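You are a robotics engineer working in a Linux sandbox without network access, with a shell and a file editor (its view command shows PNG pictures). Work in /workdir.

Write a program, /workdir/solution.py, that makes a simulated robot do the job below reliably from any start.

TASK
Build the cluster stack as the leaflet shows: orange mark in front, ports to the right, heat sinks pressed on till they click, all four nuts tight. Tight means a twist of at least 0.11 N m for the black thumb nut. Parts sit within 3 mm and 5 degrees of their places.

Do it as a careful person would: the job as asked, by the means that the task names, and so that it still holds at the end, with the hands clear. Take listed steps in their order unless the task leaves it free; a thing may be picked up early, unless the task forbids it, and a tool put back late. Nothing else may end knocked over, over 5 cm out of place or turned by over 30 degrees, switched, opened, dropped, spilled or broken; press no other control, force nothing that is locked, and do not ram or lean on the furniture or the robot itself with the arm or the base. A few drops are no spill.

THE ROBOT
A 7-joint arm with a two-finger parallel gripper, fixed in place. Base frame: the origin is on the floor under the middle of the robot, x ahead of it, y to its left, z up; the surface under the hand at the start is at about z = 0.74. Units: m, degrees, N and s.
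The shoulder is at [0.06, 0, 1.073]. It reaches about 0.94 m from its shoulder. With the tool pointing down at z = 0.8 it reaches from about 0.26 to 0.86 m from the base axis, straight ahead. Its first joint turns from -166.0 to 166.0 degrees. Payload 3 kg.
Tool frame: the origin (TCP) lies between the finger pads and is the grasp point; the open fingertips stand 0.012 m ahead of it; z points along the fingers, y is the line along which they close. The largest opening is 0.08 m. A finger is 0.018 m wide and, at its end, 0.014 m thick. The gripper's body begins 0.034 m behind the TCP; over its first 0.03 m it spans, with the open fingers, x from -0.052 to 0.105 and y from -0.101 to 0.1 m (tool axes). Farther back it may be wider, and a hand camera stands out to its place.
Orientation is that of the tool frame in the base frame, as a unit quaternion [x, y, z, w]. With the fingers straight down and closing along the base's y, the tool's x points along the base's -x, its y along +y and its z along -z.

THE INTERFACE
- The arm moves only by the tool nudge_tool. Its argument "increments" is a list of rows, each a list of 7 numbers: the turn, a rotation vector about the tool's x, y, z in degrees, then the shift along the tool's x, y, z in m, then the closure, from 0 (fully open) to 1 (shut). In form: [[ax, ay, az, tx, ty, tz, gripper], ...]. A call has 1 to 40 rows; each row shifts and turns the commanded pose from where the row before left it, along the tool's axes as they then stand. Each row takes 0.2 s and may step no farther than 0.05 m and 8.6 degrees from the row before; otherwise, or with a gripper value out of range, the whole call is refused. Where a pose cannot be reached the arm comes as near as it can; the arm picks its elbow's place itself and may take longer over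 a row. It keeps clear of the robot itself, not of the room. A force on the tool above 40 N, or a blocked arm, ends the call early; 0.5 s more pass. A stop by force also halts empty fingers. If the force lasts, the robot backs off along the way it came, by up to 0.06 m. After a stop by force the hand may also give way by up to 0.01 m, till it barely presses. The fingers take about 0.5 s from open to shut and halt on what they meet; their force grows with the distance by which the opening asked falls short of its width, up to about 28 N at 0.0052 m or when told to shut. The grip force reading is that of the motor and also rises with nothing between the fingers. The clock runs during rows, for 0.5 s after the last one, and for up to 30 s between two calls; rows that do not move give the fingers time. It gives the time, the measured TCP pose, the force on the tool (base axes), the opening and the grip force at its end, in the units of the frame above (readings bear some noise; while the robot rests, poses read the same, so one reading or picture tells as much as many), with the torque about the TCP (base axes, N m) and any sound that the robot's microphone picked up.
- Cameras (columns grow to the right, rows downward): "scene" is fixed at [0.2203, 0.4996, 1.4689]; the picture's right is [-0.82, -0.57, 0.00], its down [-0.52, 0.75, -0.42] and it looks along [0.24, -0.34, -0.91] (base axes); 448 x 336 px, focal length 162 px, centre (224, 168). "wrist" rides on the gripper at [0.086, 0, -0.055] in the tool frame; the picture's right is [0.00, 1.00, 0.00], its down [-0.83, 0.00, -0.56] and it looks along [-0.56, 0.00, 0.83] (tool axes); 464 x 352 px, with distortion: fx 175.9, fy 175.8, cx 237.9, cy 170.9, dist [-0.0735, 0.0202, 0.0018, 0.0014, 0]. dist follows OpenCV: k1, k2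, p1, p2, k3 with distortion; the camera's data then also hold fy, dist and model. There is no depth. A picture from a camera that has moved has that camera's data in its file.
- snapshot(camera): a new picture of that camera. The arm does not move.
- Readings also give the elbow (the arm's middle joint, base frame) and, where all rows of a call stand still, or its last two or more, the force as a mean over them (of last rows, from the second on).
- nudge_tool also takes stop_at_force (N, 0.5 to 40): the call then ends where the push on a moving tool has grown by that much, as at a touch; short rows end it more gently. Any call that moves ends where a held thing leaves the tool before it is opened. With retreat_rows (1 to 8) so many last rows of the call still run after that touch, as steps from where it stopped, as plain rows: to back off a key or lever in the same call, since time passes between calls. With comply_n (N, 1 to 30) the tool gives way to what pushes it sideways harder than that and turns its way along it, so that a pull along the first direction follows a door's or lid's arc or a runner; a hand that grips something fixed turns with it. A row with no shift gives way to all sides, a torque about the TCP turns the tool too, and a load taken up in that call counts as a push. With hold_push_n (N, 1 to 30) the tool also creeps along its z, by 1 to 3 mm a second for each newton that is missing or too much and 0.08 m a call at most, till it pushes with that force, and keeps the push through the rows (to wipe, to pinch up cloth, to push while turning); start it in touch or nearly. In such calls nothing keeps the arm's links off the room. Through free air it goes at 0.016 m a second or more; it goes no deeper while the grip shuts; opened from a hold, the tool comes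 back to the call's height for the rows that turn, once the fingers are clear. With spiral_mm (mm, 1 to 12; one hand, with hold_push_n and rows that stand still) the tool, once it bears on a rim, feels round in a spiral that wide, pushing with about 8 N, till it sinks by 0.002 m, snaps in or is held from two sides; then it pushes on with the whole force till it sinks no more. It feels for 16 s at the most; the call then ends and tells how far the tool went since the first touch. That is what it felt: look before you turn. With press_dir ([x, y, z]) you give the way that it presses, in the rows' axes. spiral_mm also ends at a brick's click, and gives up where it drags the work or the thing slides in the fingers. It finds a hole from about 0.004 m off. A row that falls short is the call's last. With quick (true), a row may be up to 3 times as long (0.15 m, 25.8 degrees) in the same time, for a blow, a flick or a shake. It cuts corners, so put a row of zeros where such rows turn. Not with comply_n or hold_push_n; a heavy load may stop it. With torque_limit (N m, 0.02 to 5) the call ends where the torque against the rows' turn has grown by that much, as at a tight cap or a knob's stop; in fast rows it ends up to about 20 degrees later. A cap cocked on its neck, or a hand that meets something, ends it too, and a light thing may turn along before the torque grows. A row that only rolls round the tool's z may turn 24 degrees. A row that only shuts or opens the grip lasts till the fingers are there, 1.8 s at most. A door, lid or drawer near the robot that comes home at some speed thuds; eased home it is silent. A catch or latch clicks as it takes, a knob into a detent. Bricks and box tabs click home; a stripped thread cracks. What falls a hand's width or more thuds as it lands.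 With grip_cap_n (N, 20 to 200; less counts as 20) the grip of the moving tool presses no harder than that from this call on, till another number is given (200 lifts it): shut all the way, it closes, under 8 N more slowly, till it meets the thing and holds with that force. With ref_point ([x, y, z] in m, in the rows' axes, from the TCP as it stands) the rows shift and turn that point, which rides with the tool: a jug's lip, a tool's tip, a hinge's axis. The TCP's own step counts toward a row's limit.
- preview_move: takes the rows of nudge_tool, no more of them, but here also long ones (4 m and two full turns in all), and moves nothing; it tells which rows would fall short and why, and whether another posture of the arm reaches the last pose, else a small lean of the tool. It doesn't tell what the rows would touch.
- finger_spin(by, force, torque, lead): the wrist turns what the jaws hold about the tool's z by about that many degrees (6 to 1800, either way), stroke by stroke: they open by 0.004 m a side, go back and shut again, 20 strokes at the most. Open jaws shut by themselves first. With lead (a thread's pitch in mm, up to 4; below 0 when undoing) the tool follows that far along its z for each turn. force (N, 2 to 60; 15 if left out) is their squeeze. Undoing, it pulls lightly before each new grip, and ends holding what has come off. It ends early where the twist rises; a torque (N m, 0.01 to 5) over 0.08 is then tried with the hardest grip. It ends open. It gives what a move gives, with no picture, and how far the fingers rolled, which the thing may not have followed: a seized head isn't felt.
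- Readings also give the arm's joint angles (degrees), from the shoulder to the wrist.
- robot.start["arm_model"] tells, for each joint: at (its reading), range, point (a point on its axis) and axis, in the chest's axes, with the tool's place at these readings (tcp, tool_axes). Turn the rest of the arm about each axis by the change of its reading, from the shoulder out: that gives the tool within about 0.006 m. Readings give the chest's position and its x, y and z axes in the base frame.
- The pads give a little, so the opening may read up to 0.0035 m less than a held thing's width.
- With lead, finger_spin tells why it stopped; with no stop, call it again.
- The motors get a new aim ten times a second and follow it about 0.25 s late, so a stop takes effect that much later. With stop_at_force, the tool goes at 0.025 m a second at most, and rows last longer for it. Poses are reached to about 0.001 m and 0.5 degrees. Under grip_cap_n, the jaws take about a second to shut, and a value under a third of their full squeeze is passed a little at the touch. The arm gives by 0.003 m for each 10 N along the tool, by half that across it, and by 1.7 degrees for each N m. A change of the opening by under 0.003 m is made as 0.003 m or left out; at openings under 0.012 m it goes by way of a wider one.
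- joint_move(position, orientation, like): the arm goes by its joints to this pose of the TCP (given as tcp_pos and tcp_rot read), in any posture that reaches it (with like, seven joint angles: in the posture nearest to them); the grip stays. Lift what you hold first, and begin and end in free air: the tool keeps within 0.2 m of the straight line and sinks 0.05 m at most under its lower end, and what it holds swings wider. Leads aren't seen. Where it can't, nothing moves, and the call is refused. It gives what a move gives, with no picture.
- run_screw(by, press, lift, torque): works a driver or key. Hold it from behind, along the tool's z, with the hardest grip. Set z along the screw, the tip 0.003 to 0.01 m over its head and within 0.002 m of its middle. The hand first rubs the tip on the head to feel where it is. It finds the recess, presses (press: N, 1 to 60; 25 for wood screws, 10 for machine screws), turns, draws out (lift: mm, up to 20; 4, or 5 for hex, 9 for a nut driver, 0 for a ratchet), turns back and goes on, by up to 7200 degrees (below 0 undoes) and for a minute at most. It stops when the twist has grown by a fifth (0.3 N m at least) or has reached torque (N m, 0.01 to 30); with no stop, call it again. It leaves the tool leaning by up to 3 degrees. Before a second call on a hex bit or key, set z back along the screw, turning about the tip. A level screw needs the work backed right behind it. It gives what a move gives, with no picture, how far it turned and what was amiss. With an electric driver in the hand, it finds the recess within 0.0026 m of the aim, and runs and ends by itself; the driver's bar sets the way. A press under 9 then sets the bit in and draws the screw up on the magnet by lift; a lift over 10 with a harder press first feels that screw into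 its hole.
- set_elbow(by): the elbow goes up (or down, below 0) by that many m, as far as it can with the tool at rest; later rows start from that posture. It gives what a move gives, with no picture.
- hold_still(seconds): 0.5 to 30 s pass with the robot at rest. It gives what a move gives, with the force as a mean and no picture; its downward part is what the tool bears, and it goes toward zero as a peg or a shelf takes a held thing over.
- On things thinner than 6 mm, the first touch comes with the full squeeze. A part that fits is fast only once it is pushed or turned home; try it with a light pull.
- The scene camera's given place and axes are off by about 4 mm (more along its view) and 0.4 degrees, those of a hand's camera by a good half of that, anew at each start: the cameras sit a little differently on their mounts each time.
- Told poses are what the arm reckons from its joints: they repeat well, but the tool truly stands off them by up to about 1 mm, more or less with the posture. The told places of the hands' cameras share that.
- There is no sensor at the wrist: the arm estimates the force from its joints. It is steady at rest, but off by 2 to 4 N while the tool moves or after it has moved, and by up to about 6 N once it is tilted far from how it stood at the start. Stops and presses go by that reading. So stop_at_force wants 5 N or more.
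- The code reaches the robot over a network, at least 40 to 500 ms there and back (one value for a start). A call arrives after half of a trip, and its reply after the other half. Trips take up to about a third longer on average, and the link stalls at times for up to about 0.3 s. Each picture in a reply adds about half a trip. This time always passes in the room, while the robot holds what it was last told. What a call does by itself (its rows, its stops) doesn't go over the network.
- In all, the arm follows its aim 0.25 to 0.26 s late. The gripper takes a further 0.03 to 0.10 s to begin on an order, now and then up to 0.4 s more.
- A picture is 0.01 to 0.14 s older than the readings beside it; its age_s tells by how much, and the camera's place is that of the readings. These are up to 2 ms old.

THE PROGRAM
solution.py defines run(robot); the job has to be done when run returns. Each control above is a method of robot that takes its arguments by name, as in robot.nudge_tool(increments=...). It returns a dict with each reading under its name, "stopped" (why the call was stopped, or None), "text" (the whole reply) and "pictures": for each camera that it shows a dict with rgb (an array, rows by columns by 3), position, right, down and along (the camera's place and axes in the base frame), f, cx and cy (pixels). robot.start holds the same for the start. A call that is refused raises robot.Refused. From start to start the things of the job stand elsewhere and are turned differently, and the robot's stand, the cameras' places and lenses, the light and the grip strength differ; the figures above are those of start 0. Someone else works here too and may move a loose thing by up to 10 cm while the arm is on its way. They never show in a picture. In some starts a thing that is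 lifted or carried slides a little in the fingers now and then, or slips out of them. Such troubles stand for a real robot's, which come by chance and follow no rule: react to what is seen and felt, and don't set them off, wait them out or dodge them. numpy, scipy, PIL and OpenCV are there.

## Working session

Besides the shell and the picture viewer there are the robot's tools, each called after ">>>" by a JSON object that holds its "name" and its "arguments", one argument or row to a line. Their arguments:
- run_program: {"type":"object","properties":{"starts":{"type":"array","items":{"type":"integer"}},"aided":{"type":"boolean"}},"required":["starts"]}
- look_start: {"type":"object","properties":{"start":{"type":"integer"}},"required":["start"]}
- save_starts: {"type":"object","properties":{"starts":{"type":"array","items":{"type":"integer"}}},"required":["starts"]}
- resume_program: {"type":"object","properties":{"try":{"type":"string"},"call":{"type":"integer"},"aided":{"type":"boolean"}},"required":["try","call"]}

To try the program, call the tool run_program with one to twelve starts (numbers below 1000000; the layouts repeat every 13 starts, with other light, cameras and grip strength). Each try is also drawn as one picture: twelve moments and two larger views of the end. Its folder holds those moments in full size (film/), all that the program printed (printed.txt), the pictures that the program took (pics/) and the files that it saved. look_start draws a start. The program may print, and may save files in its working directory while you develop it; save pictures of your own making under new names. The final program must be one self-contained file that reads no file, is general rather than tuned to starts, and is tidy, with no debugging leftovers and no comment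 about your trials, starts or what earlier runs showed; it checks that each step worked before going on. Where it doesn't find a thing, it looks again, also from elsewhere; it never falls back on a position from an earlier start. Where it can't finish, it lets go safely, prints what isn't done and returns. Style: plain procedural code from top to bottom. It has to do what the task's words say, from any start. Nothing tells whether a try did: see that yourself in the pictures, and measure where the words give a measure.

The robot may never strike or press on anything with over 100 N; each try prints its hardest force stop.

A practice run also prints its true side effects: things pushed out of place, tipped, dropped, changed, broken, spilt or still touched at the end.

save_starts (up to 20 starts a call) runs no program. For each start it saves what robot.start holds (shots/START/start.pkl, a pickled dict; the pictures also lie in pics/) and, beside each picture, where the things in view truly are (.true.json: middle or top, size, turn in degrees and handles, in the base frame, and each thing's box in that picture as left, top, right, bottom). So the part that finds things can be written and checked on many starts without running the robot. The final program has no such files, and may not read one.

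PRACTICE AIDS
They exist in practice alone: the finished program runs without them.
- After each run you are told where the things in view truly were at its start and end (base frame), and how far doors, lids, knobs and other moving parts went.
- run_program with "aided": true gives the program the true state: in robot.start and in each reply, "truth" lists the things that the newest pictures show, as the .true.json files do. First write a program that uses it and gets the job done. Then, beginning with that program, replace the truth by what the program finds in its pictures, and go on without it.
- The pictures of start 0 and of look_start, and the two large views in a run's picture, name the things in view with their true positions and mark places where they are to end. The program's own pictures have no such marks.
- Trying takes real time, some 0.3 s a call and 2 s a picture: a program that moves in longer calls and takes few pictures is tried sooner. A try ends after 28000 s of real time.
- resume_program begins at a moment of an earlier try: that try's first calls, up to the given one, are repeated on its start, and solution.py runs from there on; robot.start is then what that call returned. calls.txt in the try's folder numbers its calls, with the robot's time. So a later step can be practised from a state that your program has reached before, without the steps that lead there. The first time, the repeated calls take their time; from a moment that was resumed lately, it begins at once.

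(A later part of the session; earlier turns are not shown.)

```bash
cd /workdir; wc -l src/*; cat src/h_job.py
```

```text
  280 src/a_core.py
  130 src/b_models.py
  133 src/c_motion.py
  168 src/d_room.py
  209 src/e_find.py
  234 src/e_stray.py
  202 src/f_plan.py
  256 src/g_map.py
  402 src/h_job.py
 2014 total


# ---------------------------------------------------------------- picking up and laying down

def hover(tool, opening, within):
    """Stands ready 30 mm short of a pose. Returns the picture from there."""
    ready = tool @ pose((0, 0, -30))
    set_fingers(opening)
    go(ready)
    return settle(ready, within)


def close_in(tool):
    way = tool[:3, 2] * ((tool[:3, 3] - S["tool"][:3, 3]) @ tool[:3, 2])
    need(push(way, 2.5, 2.5) <= 2.5, "something is in the way of the fingers")


def withdraw(distance=30):
    move(S["aim"] @ pose((0, 0, -distance)), step=6)


def let_go():
    opening, S["astray"] = min(80, S["held"]["width"] + 6.5), give_up_hold()
    set_fingers(opening)
    withdraw()


def take(thing, grasp):
    kind, tool = thing["kind"], grasp["tool"]
    view = hover(tool, grasp["opening"], 0.6)
    blockers = blockers_of(everything(but=thing))
    if not thing["stray"] and in_sight(view, [middle_of(thing) + 12 * UP], blockers)[0]:
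        T, support = fit_edges([view], MODELS[kind], thing["pose"], [2, 2, 0, 0, 0, 2 * (kind in FLAT)], blockers)
        need(support > 0.45 and norm(T[:3, 3] - thing["pose"][:3, 3]) < 2.5, "it has been moved")
    S["misses"].append(tool)
    close_in(tool)
    look()
    off = (inv(S["tool"]) @ tool)[:3, 3]
    set_fingers(0)
    need(abs(S["opening"] + 1 - grasp["width"]) < 3, "the fingers did not close on it")
    forget([thing])
    S["misses"] = []
    S["held"] = {"kind": kind, "grip": shifted(grasp["grip"], off * (1, 0, 1)), "width": grasp["width"], "seen": False}
    need(move(shifted(S["aim"], 30 * UP), step=5), "it does not come up")
    track_grip([look()])


def put_aside(avoid=np.zeros((0, 3))):
    """Lays the held part down on the desk; a spot where it stops too early is given up for another."""
    for _ in range(3):
        go(shifted(plan_set_down(avoid), 25 * UP))
        track_grip([look()])
        shape = hull_of([held_thing(S["tool"])])
        if push(-min(shape[:, 2].min() - S["table"] + 0.5, over_table(S["tool"], S["opening"] + 9)) * UP, 2, 6) <= 6:
            break
        avoid = np.vstack([avoid, shape])
        move(shifted(S["aim"], 25 * UP), step=5)
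    let_go()
    thing, S["astray"] = S["astray"], None
    if tilt_of(thing["pose"]) < (50 if thing["kind"] != "spacer" else 22):
        thing = new_thing(thing["kind"], pose([*thing["pose"][:2, 3], S["table"]], yaw_of(thing["pose"])))
    S["loose"].append(thing)


def drag(thing):
    """A part that the fingers can't get round is shifted into the open with their shut tips."""
    way, tool, low = plan_drag(thing)
    hover(tool, 0, 1)
    for depth in (38, 15, 15, 15):
        depth = min(depth, over_table(S["tool"], 0) + S["table"] - low)
        touched = depth > 1 and push(depth * tool[:3, 2], 1.5) > 0
        move(shifted(S["aim"], way / 4 - 3 * touched * UP), step=2, stop_at_force=15)
    move(shifted(S["aim"], 25 * UP), step=5)
    thing.update(pose=shifted(thing["pose"], way), stray=True)


def fetch(kind, seat):
    """Picks up a part of this kind, a stray first. One that can't go onto its seat from that grasp is laid down
    again, nearer and more nearly upright."""
    for _ in range(6):
        if not loose(kind):
            search(kind)
        thing = locate(min(loose(kind), key=lambda thing: 300 * thing["failures"] - 400 * min(thing["score"], 1.6)
                           - 700 * thing["stray"] + norm(middle_of(thing) - S["base"]["pose"][:3, 3])
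                           + norm(middle_of(thing) - SHOULDER)))
        grasp = plan_grasp(thing, seat)
        if grasp is None:
            drag(thing)
            continue
        take(thing, grasp)
        square = not (thing["stray"] or grasp["roll"] or grasp["skew"])
        if (square or S["held"]["seen"]) and placement(kind, S["held"]["grip"], grasp["width"], seat) is not None:
            return
        put_aside(hull_of([thing]))
    raise Mishap("no grasp leads to its seat")


def gets_shut_in(thing, steps):
    """Whether the hand gets at a part now, but hardly once the stack has grown to its step."""
    if thing["kind"] not in GRIPS or not near_stack(middle_of(thing), 170):
        return False
    built, S["stack"] = S["stack"], steps[:max(k for k, (kind, _) in enumerate(steps) if kind == thing["kind"])]
    later, S["stack"] = plan_grasp(thing), built
    return (later is None or later["gap"] < 3.5) and plan_grasp(thing) is not None


def make_room(steps):
    """Lays aside the parts that the growing stack would shut in."""
    while S["astray"]:
        find_astray()
    for _ in range(6):
        thing = next((thing for thing in S["loose"] if gets_shut_in(thing, steps)), None)
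        if thing is None:
            return
        thing = locate(thing)
        grasp = plan_grasp(thing)
        need(grasp, "the hand can't get at it")
        take(thing, grasp)
        put_aside(hull_of([thing]))


# ---------------------------------------------------------------- mounting the parts

def line_up(seat, aside):
    """Brings the held part to hang just over its seat or rods. Returns the tool's pose in which to let go."""
    held, final = S["held"], None
    height = seat[2, 3] + 13 if held["kind"] == "sink" else ROD_TIP + 4
    for attempt in range(12):
        final = placement(held["kind"], held["grip"], held["width"], seat, final)
        need(final is not None, "it lies badly in the hand")
        above = shifted(final, aside + (S["base"]["pose"][2, 3] + height - (final @ held["grip"])[2, 3]) * UP)
        if norm((above - S["tool"])[:3, 3]) > 20 or norm(turn_of(inv(above) @ S["tool"])) > 12:
            go(shifted(above, 8 * UP))
        elif attempt and (correct(above, 0.4, 1 if attempt < 2 else 0.7) or attempt == 11):
            return final
        view = look()
        track_grip([view])
        if attempt == 0:
            T, support = fit_stack([view])
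            if support < 0.45 or base_shift(T) > 3.5:
                track_grip(sight_stack())
    raise Mishap("it does not stay still")


def lower_onto(seat):
    """Takes the held part down to where it is let go; a nut goes as far as its thread. Returns False, with the
    part lifted again, where a spacer comes to stand on another."""
    kind = S["held"]["kind"]
    short = 5.5 if kind == "nut" else 2
    for misses, aside in enumerate([(0, 0, 0), (0, 0, 0), *ring(0, 0, 0, 1.2, 5)[[0, 2, 4, 1, 3], :3]]):
        final = line_up(seat, np.array(aside))
        top = S["tool"][2, 3]
        left = push((final[2, 3] - top) * UP, 1.5)
        entered = top - S["tool"][2, 3] > 8
        if left > short and entered:
            left = push(-left * UP, 1, short)
        if left <= short:
            return True
        height = held_thing(S["tool"])["pose"][2, 3] - (S["base"]["pose"] @ seat)[2, 3]
        if kind in ROUND and not entered:
            feel_grip()
        move(shifted(S["aim"], (top + 6 - S["tool"][2, 3]) * UP), step=4)
        if kind == "spacer" and abs(height - SPACER) < 3.5:
            return False
        if misses in (0, 3):
            track_grip(sight_stack())
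    raise Mishap("it does not go on")


def feel_grip():
    """A part that stands on a rod's tip tells how deep it hangs in the fingers."""
    held, view = S["held"], make_view_in_hand(look())
    error = S["base"]["pose"][2, 3] + ROD_TIP - 0.7 - (S["tool"] @ held["grip"])[2, 3]
    if 0.8 < abs(error) < 6:
        felt = FINGERS_DOWN @ inv(S["tool"]) @ shifted(S["tool"] @ held["grip"], error * UP)
        held["grip"] = inv(FINGERS_DOWN) @ fit_edges([view], MODELS[held["kind"]], felt, [3, 0.5, 0.2, 0, 0, 0])[0]


def press(most):
    """Presses harder step by step till it clicks, and eases off again."""
    start, S["heard"] = S["aim"], ""
    for _ in range(24):
        if "snap" in S["heard"] or S["reply"]["ft_force"][2] > most:
            break
        if not follow([shifted(S["aim"], -1.3 * UP)], rest=2):
            break
    move(shifted(start, -1.5 * UP), step=3)
    return "snap" in S["heard"]


def press_on_top(at, most):
    """Presses a place on the stack with the shut fingertips."""
    points = hull_of(everything())
    tools = [tool_pose(at + 12 * UP, yaw_of(S["base"]["pose"]) + yaw) for yaw in range(0, 360, 30)]
    tool = max(tools, key=lambda T: min(clearance(shifted(T, 3 * UP), 0, points), 3) - wrist_cost(T))
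    hover(tool, 0, 0.6)
    push(-34 * UP, 1.5, 6)
    clicked = press(most)
    withdraw()
    return clicked


def fit_seated(views, kind, seat, blockers):
    """Where a part is as seen from its seat; None if it does not show there."""
    place = S["base"]["pose"] @ seat
    free = {"sink": [2, 2, 3, 0, 0, 4], "spacer": [1, 1, 3, 0, 0, 0], "nut": [0.5, 0.5, 3, 0, 0, 0]}.get(kind, [3] * 6)
    fits = [fit_edges(views, MODELS[kind], shifted(place, rise * UP), free, blockers) for rise in (0, 4, 9)]
    if kind == "sink":
        fits.append(fit_small_part(views, kind, shifted(place, UP), blockers, (2, 2, 1, 0, 0, 6)))
    T, support = max(fits, key=lambda fit: fit[1])
    sure = support > (0.74 if kind in ROUND else 0.85) or support + colour_score(views, kind, T, blockers) > 1.05
    return inv(place) @ T if sure else None


def measure_seated(kind, seat):
    """Looks at the stack and at a part that should be on it. A heat sink is measured from its board."""
    built, others = S["stack"], [step for step in S["stack"] if step[1] is not seat]
    try:
        S["stack"] = others + [(kind, seat)]
        views = sight_stack()
        if kind == "sink":
            board, level = [step for step in built if step[0] in BOARDS][-1]
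            off = fit_seated(views, board, level, blockers_of(everything()))
            need(off is not None, "the board is not on its seat")
            seat = level @ pose((*off[:2, 3], 0), yaw_of(off)) @ inv(level) @ seat
        S["stack"] = others
        return fit_seated(views, kind, seat, blockers_of(everything()))
    finally:
        S["stack"] = built


def clip_on(seat, off):
    """Presses a heat sink that lies squarely on its chip till it clicks. Any other is to be picked up again."""
    thing = new_thing("sink", S["base"]["pose"] @ seat @ off, stray=True)
    square = norm(off[:2, 3]) < 1.1 and off[2, 3] < 2.8 and abs(wrap(yaw_of(off), 90)) < 3
    if not (square and press_on_top(carry(thing["pose"], SINK * UP), 33)):
        S["loose"], S["astray"] = S["loose"] + [thing], None
        raise Mishap("it did not click" if square else "it does not lie squarely")


def check_clipped(seat):
    off = measure_seated("sink", seat)
    need(off is not None and norm(off[:3, 3]) < 2, "it is not on its chip")


def spin():
    """Runs the nut between the fingers down. Returns whether it came up tight."""
    for _ in range(3):
        reply = note(S["robot"].finger_spin(by=1800, lead=0.7, torque=0.15, force=15))
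        S["aim"], S["closure"] = S["tool"], 1 - S["opening"] / 80
        if reply["stopped"]:
            break
    withdraw()
    turn = -45 - S["reply"]["joint angles"][6]
    follow([S["aim"] @ pose(yaw=turn * share) for share in np.linspace(0, 1, int(abs(turn) / 15) + 2)])
    return "twist" in str(reply["stopped"])


def tighten(seat):
    """Turns a nut with the hardest grip till the twist shows that it is tight."""
    for _ in range(4):
        off = measure_seated("nut", seat)
        need(off is not None, "a nut is missing")
        at = carry(S["base"]["pose"] @ seat, (off[2, 3] + 15) * UP)
        tool = tool_pose(at, bearing(at) + 50)
        hover(tool, 27, 0.35)
        close_in(tool)
        follow([S["aim"] @ pose(yaw=2 * k) for k in range(1, 4)])
        set_fingers(0)
        need(abs(S["opening"] - 17) < 3, "the fingers did not close on the nut")
        tight = not follow([S["aim"] @ pose(yaw=1.5 * k) for k in range(1, 41)], torque_limit=0.16)
        if tight and off[2, 3] < 1:
            set_fingers(27)
            withdraw()
            return
        spin()
    raise Mishap("a nut does not come up tight")


def turn_to_front():
    """Takes the stack by its cover and turns it on the desk till the orange mark faces the robot."""
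    for _ in range(5):
        sight_stack()
        B, points = S["base"]["pose"], hull_of(S["loose"])
        low = cKDTree(points[points[:, 2] < B[2, 3] + ROD_TIP, :2])
        places = sorted(grid(range(-70, 71, 5), range(-70, 71, 5), [0]), key=norm)
        slide = next((way for way in places if low.query((B[:3, 3] + way)[:2])[0] > 85), None)
        need(slide is not None, "there is no room to turn the stack")
        turn = wrap(bearing(B[:3, 3] + slide) - 90 - yaw_of(B))
        if abs(turn) < 3:
            return
        tools = [B @ pose((0, 0, STANDOFF + 2 * (PCB + SPACER) + 8), yaw) @ FINGERS_DOWN for yaw in (0, 180)]
        tool = min((T for T in tools if reach_left(T) > 3),
                   key=lambda T: abs(tool_angles(T)[0] - bearing(T[:3, 3]) + turn - 45))
        heading = tool_angles(tool)[0] - bearing(tool[:3, 3])
        turn = np.clip(heading + turn, -90, 180) - heading
        hover(tool, 68, 0.6)
        close_in(tool)
        set_fingers(0)
        need(abs(S["opening"] - 57.3) < 3, "the fingers did not close on the cover")
        grip, slid = inv(S["tool"]) @ B, shifted(S["aim"], slide)
        follow(line(S["aim"], slid, 4) + line(slid, nudged(slid, np.array([0, 0, 0, 0, 0, turn])), 4, 4))
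        set_fingers(68)
        S["base"]["pose"] = pose([*(S["tool"] @ grip)[:2, 3], B[2, 3]], yaw_of(S["tool"] @ grip))
        withdraw()
    raise Mishap("the stack does not turn")


def install(kind, seat):
    """One step of the leaflet. A part that has slipped out of the fingers may have landed on its seat."""
    while S["astray"] and S["astray"]["kind"] != kind:
        find_astray()
    if not S["astray"]:
        fetch(kind, seat)
        if not lower_onto(seat):
            put_aside()
            S["stack"] = S["stack"] + [(kind, seat)]
            return
        if kind == "nut":
            S["astray"] = give_up_hold()
            spin()
        else:
            let_go()
    off = measure_seated(kind, seat)
    if off is not None and kind in FLAT and (off[2, 3] > 1.5 or tilt_of(off) > 2):
        press_on_top(carry(S["base"]["pose"] @ seat @ off, CHIP if kind in BOARDS else COVER * UP), 10)
        off = measure_seated(kind, seat)
    if off is not None and kind == "sink":
        clip_on(seat, off)
    elif off is None or norm(off[:2, 3]) > 3 or off[2, 3] > (6 if kind == "nut" else 2.5):
        find_astray()
        raise Mishap("it is not on its seat")
    S["stack"], S["astray"] = S["stack"] + [(kind, seat)], None


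def recover():
    """After a mishap: gets the hand empty and clear."""
    if not S["held"] and S["closure"] == 1:
        set_fingers(min(80, max(S["opening"], 12) + 7))
    withdraw()
    if S["held"]:
        move(shifted(S["aim"], 30 * UP), step=6)
        put_aside()


def keep_trying(name, tries, step, *arguments):
    """Does a step, and after a mishap does it again. Returns whether it worked."""
    for attempt in range(tries + 1):
        try:
            if attempt:
                recover()
            if attempt < tries:
                step(*arguments)
                return True
        except (Mishap, S["robot"].Refused, ValueError) as mishap:
            print(f"{name}: {mishap}")
            S["mishaps"] += 1
    return False


def leaflet_steps():
    steps, z = [], STANDOFF
    for board in ("green", "blue"):
        steps += [(board, pose((0, 0, z))), ("sink", pose((*CHIP[:2], z + 2)))]
        steps += [("spacer", pose((x, y, z + PCB))) for x, y in RODS]
        z += PCB + SPACER
    return steps + [("cover", pose((0, 0, z)))] + [("nut", pose((x, y, z + COVER))) for x, y in RODS[[0, 2, 1, 3]]]


def build():
    """Returns what is left undone."""
    steps = leaflet_steps()
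    if not (keep_trying("base", 2, find_base) and keep_trying("survey", 3, survey, 330)):
        return ["the whole stack"]
    for number, (kind, seat) in enumerate(steps):
        if number < 3:
            keep_trying("making room", 3, make_room, steps)
        if not keep_trying(kind, 10, install, kind, seat):
            return [kind for kind, _ in steps[number:]]
        if kind == "sink" and not keep_trying(kind, 3, check_clipped, seat):
            return [kind for kind, _ in steps[number:]]
    undone = [] if keep_trying("turning", 3, turn_to_front) else ["orange mark in front"]
    return undone + ["tight nut" for _, seat in steps[-4:] if not keep_trying("tightening", 3, tighten, seat)]


def stand_clear():
    """What is still held is set down where the hand is. Then the hand rises."""
    if S["held"]:
        push((S["table"] - hull_of([held_thing(S["tool"])])[:, 2].min()) * UP, 2, 6)
        let_go()
    move(shifted(S["aim"], max(0, S["table"] + 220 - S["aim"][2, 3]) * UP))


def run(robot):
    S.update(robot=robot, closure=0.0, heard="", mounts=[], lens_shift=np.eye(4), table=740.0, desk=None,
             base=None, stack=[], loose=[], held=None, astray=None, misses=[], mishaps=0)
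    note(robot.start)
    S["aim"] = S["tool"]
    look()
    undone = build()
    keep_trying("standing clear", 2, stand_clear)
    print("Not done: " + ", ".join(undone) if undone else "The stack is built and its nuts are tight.")
```

```bash
cd /workdir; cat src/g_map.py src/d_room.py
```

```text
# ---------------------------------------------------------------- keeping the map true

def at_bearing(angle, radius, z):
    return np.array([SHOULDER[0] + radius * np.cos(np.radians(angle)), radius * np.sin(np.radians(angle)), z])


def middle_of(thing):
    hull = MODELS[thing["kind"]]["hull"]
    return carry(thing["pose"], [0, 0, hull[:, 2].max() / 2])


def calibrate(base):
    """Pictures of the base from all sides tell where it stands and how the camera sits on the hand."""
    S["base"], S["lens_shift"], views = base, np.eye(4), []
    target, points = base["pose"][:3, 3] + 30 * UP, hull_of(everything())
    for turn, tip in ((-80, 0), (0, 0), (0, -28), (0, 15), (80, -25), (80, 0), (160, 0)):
        yaw = bearing(target) + turn
        T = tool_pose((0, 0, 0), yaw, pose(yaw=yaw)[:3, 1] * -tip)
        poses = (shifted(T, target - carry(T @ S["mount"], [0, 0, distance])) for distance in (175, 190, 220))
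        T = next((T for T in poses if reach_left(T) > 5 and room(T, points) > 14), None)
        if T is not None:
            go(T)
            views.append(look())
    T, _ = fit_edges(views, MODELS["base"], base["pose"], [5, 5, 5, 0, 0, 5], (), (10, 8, 6, 4, 3, 2, 2, 1.5), True)
    T[2, 3] -= np.clip(T[2, 3] - S["table"], -2, 2)
    T, support = fit_edges(views, MODELS["base"], T, [5, 5, 0, 0, 0, 5], (), (3, 2, 1.5, 1.5), True)
    if len(views) < 4 or support < 0.75:
        S["base"], S["lens_shift"] = None, np.eye(4)
        return False
    base["pose"], S["table"] = T, T[2, 3]
    return True


def look_from(places):
    """Pictures straight down from places given as bearing, radius and height above the table."""
    views = []
    for angle, radius, height in places:
        go(tool_pose(at_bearing(angle, radius, S["table"] + height), angle))
        views.append(look())
    return views


def find_base():
    """Looks round from high up, then more closely at each thing that may be the base."""
    for angles in ((-35, 0, 35, 70), (55, 20, -15), (-70, -35, 0, 35, 70, 105)):
        S["loose"] = []
        far = look_from((angle, 460, 300) for angle in angles)
        white_balance(far)
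        for guess in detect(far, "base", (300, 0), 750, [])[:3]:
            at = guess["pose"][:3, 3]
            if wood_round(far, at, 95) < 0.5:
                continue
            radius = np.clip(norm(at[:2] - SHOULDER[:2]) - 50, 400, 620)
            near = look_from((bearing(at) + aside, radius, 230) for aside in (14, 0, -14))
            S["loose"] = detect(far + near, "leaflet", at, 400, [])[:1]
            S["loose"] += detect(far + near, "tray", at, 600, S["loose"])[:1]
            if any(base["score"] > 0.55 and calibrate(base) for base in detect(near, "base", at, 130, S["loose"])[:1]):
                return
    raise Mishap("the base was not found")


def loose(kind):
    return [thing for thing in S["loose"] if thing["kind"] == kind]


def is_gone(views, thing, blockers):
    """Whether the views show a thing's place, but neither its colours nor its edges."""
    kind, T, at = thing["kind"], thing["pose"], middle_of(thing)
    if sum(in_sight(view, [at + 12 * UP], blockers)[0] for view in views) < min(2, len(views)):
        return False
    support = fit_edges(best_views(views, at), MODELS[kind], T, [1, 1, 0, 0, 0, 0], blockers, (2, 1.5))[1]
    return support < 0.68 and colour_score(views, kind, T, blockers) < 0.55


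def refresh(views, kinds, middle, half):
    """Brings the map up to date for some kinds of things that stand upright within a square."""
    for kind in kinds:
        old = [thing for thing in loose(kind) if not thing["stray"]]
        forget(old)
        others = everything()
        left = SOUGHT[kind][0] - sum(thing["kind"] == kind for thing in [*others, S["held"] or S["base"]])
        new = detect(views, kind, middle, half, others) if left > 0 else []
        new = [thing for thing in new if on_desk(middle_of(thing), -150)][:left + (kind in SMALL)]
        for thing in old:
            at = middle_of(thing)
            same = [other for other in new if norm(middle_of(other) - at) < (14 if kind in SMALL else 1e9)]
            for other in same:
                other["failures"] = thing["failures"]
            within = np.abs(at[:2] - middle[:2]).max() < half
            if not same and not (within and is_gone(views, thing, blockers_of(others, 1.5))):
                new.append(thing)
        S["loose"] += new


def survey(span):
    """Looks over the desk to either side of the base and maps what lies there. Returns the pictures."""
    middle, views = bearing(S["base"]["pose"][:3, 3]), []
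    for radius, way in ((450, 1), (610, -1), (770, 1)):
        for aside in way * np.linspace(-span, span, round(span / 85) + 1):
            T = viewpoint(at_bearing(middle + np.degrees(aside / max(radius, 600)), radius, S["table"]), 30, 0, 190)
            if T is not None:
                go(T)
                views.append(look())
    centre = at_bearing(middle, 640, S["table"])
    track_stack(best_views(views, S["base"]["pose"][:3, 3] + 12 * UP), 2)
    refresh(views, [*FLAT, *([] if loose("rest") else ["rest"]), *SMALL], centre, span + 150)
    plan, cells = plan_view(views, centre, span + 150, 0, 5)
    S["covered"] = cells[plan[..., WOOD] < 0.4][:, :2]
    if S["desk"] is None:
        sure = hull_of([thing for thing in everything() if thing["kind"] not in SMALL or thing["score"] > 1.6])
        S["desk"] = cv2.convexHull(np.float32(sure[sure[:, 2] < S["table"] + 30, :2]))
    return views


def fit_stack(views):
    base = S["base"]
    blockers = blockers_of([thing for thing in everything(but=base) if thing["kind"] not in ("leaflet", "tray")], 1)
    return fit_edges(views, MODELS["base"], base["pose"], [3, 3, 0.3, 0, 0, 3], blockers, (6, 4, 3, 2, 1.5))


def base_shift(T):
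    """How far the rods would be from where the map has them if the base stood at T."""
    rods = np.column_stack([RODS, np.zeros(4)])
    return norm(carry(T, rods) - carry(S["base"]["pose"], rods)).max()


def track_stack(views, error=0.0):
    """Measures the base again, from views that may err by so much. Returns False if it is not about where it was;
    then the map has the best new guess."""
    T, support = fit_stack(views)
    if support > 0.62 and base_shift(T) > error:
        S["base"]["pose"] = T
    if support > 0.62 or (support > 0.45 and base_shift(T) < 1.5):
        return True
    for guess in detect(views, "base", S["base"]["pose"][:3, 3], 160, [])[:1]:
        S["base"]["pose"] = guess["pose"]
    return False


def sight_stack():
    for height in (95, 170, 95, 240, 95):
        views = look_round(S["base"]["pose"][:3, 3] + 25 * UP, 45, height)
        if track_stack(views) and height < 100:
            return views
    raise Mishap("the base is not to be seen")


# How far a held part is likely to be off, along and about the tool's axes.
SLIDES = {"green": [1, 1, 1, 2, 3, 2], "blue": [1, 1, 1, 2, 3, 2], "cover": [1, 1, 1, 2, 3, 2],
          "sink": [0.7, 0.5, 1.5, 0, 2, 1], "spacer": [0.3, 0.5, 2, 0, 0, 0], "nut": [0.3, 0.5, 2, 0, 0, 0]}


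def best_fit(views, kind, starts, free):
    return max((fit_edges(views, MODELS[kind], start, free) for start in starts), key=lambda fit: fit[1])


def track_grip(views):
    """Measures whether the held part has slid in the fingers. One picture can't tell a slide along the fingers
    from one across them, so the first, which its weight brings about, is tried first."""
    held = S["held"]
    kind, grip = held["kind"], FINGERS_DOWN @ held["grip"]
    views = [make_view_in_hand(view) for view in views]
    if tilt_of(grip) > 45:
        return
    T, support = best_fit(views, kind, [grip], SLIDES[kind])
    if support < 0.75 and kind in SMALL:
        lower = best_fit(views, kind, [shifted(grip, -z * UP) for z in (-3, 3, 6)], SLIDES[kind])
        T, support = lower if lower[1] > max(support + 0.15, 0.55) else (T, support)
    if support < (0.4 if kind in ROUND else 0.75):
        starts = [nudged(grip, np.array([x, 0, -z, 0, pitch, 0]))
                  for x, z, pitch in grid((0, -3, 3), (0, 3, 6), (0, -10, 10))]
        if kind in FLAT:
            starts = [*starts[::4], fit_colours(views[-1:], kind, grip, [5, 3, 5, 8, 10, 8], (), 12)[0]]
        other = best_fit(views, kind, starts, [1, 0.5, 2, 0, 6, 0] if kind in SMALL else [3, 3, 3, 6, 6, 6])
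        T, support = other if other[1] > max(support + 0.15, 0.7) else (T, support)
    hull = MODELS[kind]["hull"]
    moved = norm(carry(T, hull) - carry(grip, hull)).max()
    if support > 0.5 and (moved > 0.5 or not held["seen"]):
        held.update(grip=inv(FINGERS_DOWN) @ T, seen=support > 0.65)


def make_view_in_hand(view):
    """The same picture as if the hand hung at the origin."""
    view = dict(view, told=FINGERS_DOWN @ inv(view["tool"]) @ view["told"], tool=FINGERS_DOWN, held=[])
    view.pop("colours", None)
    return view


def near_stack(at, distance):
    return norm(at[:2] - S["base"]["pose"][:2, 3]) < distance


def look_at(at, radius, height):
    """Pictures of a place; where they show the base well, it is measured again, too."""
    views = look_round(at, radius, height)
    if near_stack(at, 200):
        T, support = fit_stack(views)
        if support > 0.7 and base_shift(T) > (1 if near_stack(at, 50) else 2.5):
            S["base"]["pose"] = T
    return views


def locate(thing):
    """Looks closely at a part and at what lies round it. Returns the part as it is now."""
    kind, at, failures = thing["kind"], middle_of(thing), thing["failures"] + 1
    views = look_at(at, *((40, 90) if kind in FLAT else (14, 70)))
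    forget([thing] * thing["stray"])
    refresh(views, [kind] * (kind in FLAT) + list(SMALL), at, 110)
    near = sorted((other for other in loose(kind) if norm(middle_of(other) - at) < 30 or kind in FLAT),
                  key=lambda other: norm(middle_of(other) - at))[:1]
    forget(near)
    free = [2, 2, 2, 3, 3, 3] if kind in FLAT else [2, 2, 0.7, 0, 0, 3 * (kind == "sink")]
    found = []
    for one in near or [thing] * (not thing["stray"]):
        T, support = fit_edges(views, MODELS[kind], one["pose"], free, blockers_of(everything()), (3, 2, 1.5))
        found = [dict(one, pose=T)] * int(support >= (0.68 if near else 0.85))
    if not found:
        heights = np.arange(6, 100, 8)
        heights = heights[np.abs(heights + S["table"] - at[2]) < 25]
        found = detect_strays(views, kind, at, 70 if kind in FLAT else 45, heights, everything())
    if found and kind == "nut" and abs(found[0]["pose"][2, 2]) > 0.8:
        found = [tell_nut_side(views, found[0], blockers_of(everything()))]
    S["loose"] += [dict(one, failures=failures) for one in (found or near * (failures < 2))[:1]]
    need(found, "it is not to be seen where it was")
    return S["loose"][-1]


def find_astray():
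    """Looks for the part that has left the hand, in ever wider circles round that place. If it is not found, it is
    given one more try."""
    kind, at = S["astray"]["kind"], middle_of(S["astray"])
    on_stack, views, found = near_stack(at, 110), [], []
    places = [(np.array([*at[:2], S["table"] + 10]), 45, 110, 110), (np.array([*at[:2], S["table"]]), 90, 190, 260)]
    if on_stack:
        places[0] = (S["base"]["pose"][:3, 3] + 25 * UP, 45, 110, 140)
    for middle, radius, height, half in places:
        views += look_at(middle, radius, height)
        found = detect_strays(views, kind, middle, half, range(6, 96 if on_stack else 40, 8), everything())
        if found and found[0]["score"] > SURE[kind in FLAT][1]:
            break
    S["loose"] += found[:1]
    S["astray"] = None if found or S["astray"]["failures"] else dict(S["astray"], failures=1)


def search(kind):
    """Looks over the whole desk for a part of a kind that the map lacks."""
    for span in (330, 520):
        views = survey(span)
        if not loose(kind):
            strays = detect_strays(views, kind, S["base"]["pose"][:3, 3], span, (6, 14, 30, 54), everything())
            S["loose"] += [thing for thing in strays if on_desk(middle_of(thing), -120)][:1 if kind in FLAT else 3]
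        if loose(kind):
            return
    raise Mishap("none is to be seen")


# ---------------------------------------------------------------- keeping clear and in reach

BODY = np.array([box(-18, 18, -104, 104, -300, -33), box(-33, 33, -104, 104, -300, -57),
                 box(-54, 0, -21, 21, -300, -44), box(0, 106, -28, 28, -300, -57),
                 box(68, 106, -24, 24, -300, -36), box(-60, 60, -60, 60, -300, -110)], float)
CORNERS = grid((0, 1), (0, 1), (0, 1))


def hand_boxes(opening):
    fingers = finger_boxes(opening)
    fingers[:, 0, 2] = -36
    return np.concatenate([fingers, BODY])


def gap_to(boxes, points):
    """The least distance between points and boxes; below 0 where a point is inside."""
    beyond = np.maximum(boxes[:, 0] - points[:, None], points[:, None] - boxes[:, 1])
    deepest = np.min(np.maximum(np.maximum(beyond[..., 0], beyond[..., 1]), beyond[..., 2]), initial=99.0)
    return deepest if deepest < 0 else np.sqrt(np.min(np.maximum(beyond, 0) ** 2 @ np.ones(3), initial=1e4))


def clearance(tool, opening, points):
    """The least gap between the hand and points, as far as it is under 15."""
    x, y, z = (local := carry(inv(tool), points)).T
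    fingers = (np.abs(x) < 26) & (np.abs(y) < opening / 2 + 42) & (z < 27)
    body = (np.abs(x - 23) < 98) & (np.abs(y) < 119) & (z < -18)
    return min(gap_to(hand_boxes(opening)[:6], local[fingers]), gap_to(BODY, local[body]), 15)


def corners_of(boxes):
    return boxes[:, :1] + CORNERS * (boxes[:, 1:] - boxes[:, :1])


def over_table(tool, opening):
    """How far the hand's lowest corner is above the table."""
    return carry(tool, corners_of(hand_boxes(opening)))[..., 2].min() - S["table"]


def reach_left(tool, turn=138):
    """How much farther the wrist could go from the shoulder; -99 where the last joint runs out of turn."""
    if abs(tool_angles(tool)[0] - bearing(tool[:3, 3]) - 45) > turn:
        return -99.0
    way = tool[:3, 3] - 207 * tool[:3, 2] - SHOULDER
    along = way @ tool[:3, 2]
    return 717 - np.hypot(along, norm(way - along * tool[:3, 2]) - 88)


def in_reach(tool):
    """Whether the arm can take a pose; where the hand leans far, the arm itself is asked."""
    if lean_of(tool) < 15:
        return True
    return "short by" not in S["robot"].preview_move(increments=rows_for(line(S["aim"], tool, 80, 20)))["text"]


def stack_things():
    base = S["base"]
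    return [base, *({"kind": kind, "pose": base["pose"] @ seat} for kind, seat in S["stack"])] if base else []


def everything(but=None):
    return [thing for thing in S["loose"] + stack_things() if thing is not but]


def hull_of(things):
    return np.vstack([np.zeros((0, 3)), *(carry(thing["pose"], MODELS[thing["kind"]]["hull"]) for thing in things)])


def held_thing(tool):
    return new_thing(S["held"]["kind"], tool @ S["held"]["grip"])


def forget(things):
    S["loose"] = [thing for thing in S["loose"] if not any(thing is other for other in things)]


def room(tool, points):
    """The least gap round the hand and what it holds."""
    points = points[points[:, 2] > tool[2, 3] - 130]
    gap = min(clearance(tool, S["opening"], points), over_table(tool, S["opening"]))
    for T, boxes in held_blockers(tool):
        near = points[norm(points - T[:3, 3]) < 90]
        gap = min(gap, gap_to(boxes, carry(inv(T), near)), carry(T, corners_of(boxes))[..., 2].min() - S["table"])
    return gap


def outward(at):
    return unit(np.array([at[0] - SHOULDER[0], at[1] - SHOULDER[1], 0.0]))


def clear_height(tool, least, points):
    return next((z for z in np.arange(least, 1110, 8) if room(shifted(tool, (z - tool[2, 3]) * UP), points) > 10), 1e4)


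def crossing(corners, least, points):
    """Poses along the corners, each raised till it is clear, with ramps before and behind."""
    across = [corners[0], *(T for a, b in zip(corners, corners[1:]) for T in line(a, b, 13, 4))]
    heights = np.array([clear_height(T, least, points) for T in across])
    heights[[0, -1]] = np.maximum(heights[[0, -1]], (corners[0][2, 3], corners[-1][2, 3]))
    apart = np.abs(np.subtract.outer(range(len(across)), range(len(across))))
    heights = np.max(heights - 15 * np.maximum(apart - 2, 0), axis=1)
    return [shifted(T, (z - T[2, 3]) * UP) for T, z in zip(across, heights)]


def unwind_wrist():
    """After a far lean the wrist may come back the wrong way round. High over the desk its joints set it right."""
    at = S["tool"][:3, 3]
    rise = max(0, S["table"] + 230 - at[2])
    move(nudged(S["aim"], np.array([0, 0, rise, *(rise / 8 * np.cross(outward(at), UP))])), step=15)
    goal = tool_pose(at_bearing(bearing(at), 500, S["table"] + 300), bearing(at))
    note(S["robot"].joint_move(position=(goal[:3, 3] / 1000).tolist(), like=[float(bearing(at)), -10, 0, 130, 0, 60, 0],
                               orientation=Rotation.from_matrix(goal[:3, :3]).as_quat().tolist()))
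    S["aim"] = S["tool"]


def go(goal):
    """Rises as far as it must, crosses over and comes straight down to the goal. A held part is carried low."""
    if abs(S["reply"]["joint angles"][4]) > 100:
        unwind_wrist()
    points, start = hull_of(everything()), S["aim"]
    least = max(start[2, 3], goal[2, 3])
    if S["held"]:
        least = start[2, 3] + S["table"] + 34 - hull_of([held_thing(start)])[:, 2].min()
    across, reach = None, -60
    for back in (0, 80, 200):
        inner = [shifted(T, -back * outward(T[:3, 3])) for T in (start, goal)] if back else []
        way = crossing([start, *inner, goal], least, points)
        if (left := min(reach_left(T, 180) for T in way)) > reach + 1:
            across, reach = way, left
        if reach > -1:
            break
    need(across, "there is no clear way")
    path = [*line(start, across[0], 25), *across[::2], across[-1], *line(across[-1], goal, 25)]
    if not follow(path):
        near = norm((goal - S["tool"])[:3, 3]) < 40 and abs(S["reply"]["joint angles"][4]) < 155
        need(near and not S["reply"]["stopped"], "the arm was stopped on its way")


def viewpoint(target, radius, turn, height):
    """A clear pose, about height above the target and turned by turn, from which the camera sees round it."""
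    things, out = everything(), outward(target)
    points, sights = hull_of(things), ring(*target, radius, 12)[:, :3]
    blockers = blockers_of([thing for thing in things if 50 < norm(thing["pose"][:2, 3] - target[:2]) < 200])
    choices = sorted(grid((0, 20, 40, 65, 100), (0, 30, 60, 100, 150), (0, 14, 28), (0, 35)), key=lambda c: c.sum())
    for share in (0.8, 0.4):
        for rise, back, lean, beyond in choices:
            T = tool_pose(target + (height + rise) * UP - back * out, bearing(target) + turn, lean * np.cross(out, UP))
            T = T @ pose((-beyond, 0, 0))
            view = dict(S["view"], tool=T, told=T @ S["mount"], held=held_blockers(T), opening=S["opening"])
            if reach_left(T) > 6 and in_sight(view, sights, blockers).mean() > share and room(T, points) > 14:
                return T
    return None


def look_round(target, radius, height):
    """Pictures of a place from three sides, the nearest first. After each mishap they are other sides."""
    turns = np.array([-65, 20, 105]) + (0, 25, -15, 45)[S["mishaps"] % 4]
    now, views = tool_angles(S["aim"])[0] - bearing(S["aim"][:3, 3]), []
    for turn in turns if abs(turns[0] - now) < abs(turns[-1] - now) else turns[::-1]:
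        T = viewpoint(target, radius, turn, height)
        if T is not None:
            go(T)
            if abs(S["reply"]["joint angles"][2]) > 25:
                note(S["robot"].set_elbow(by=0.3))
            views.append(look())
    need(views, "there is no place to look from")
    return views
```

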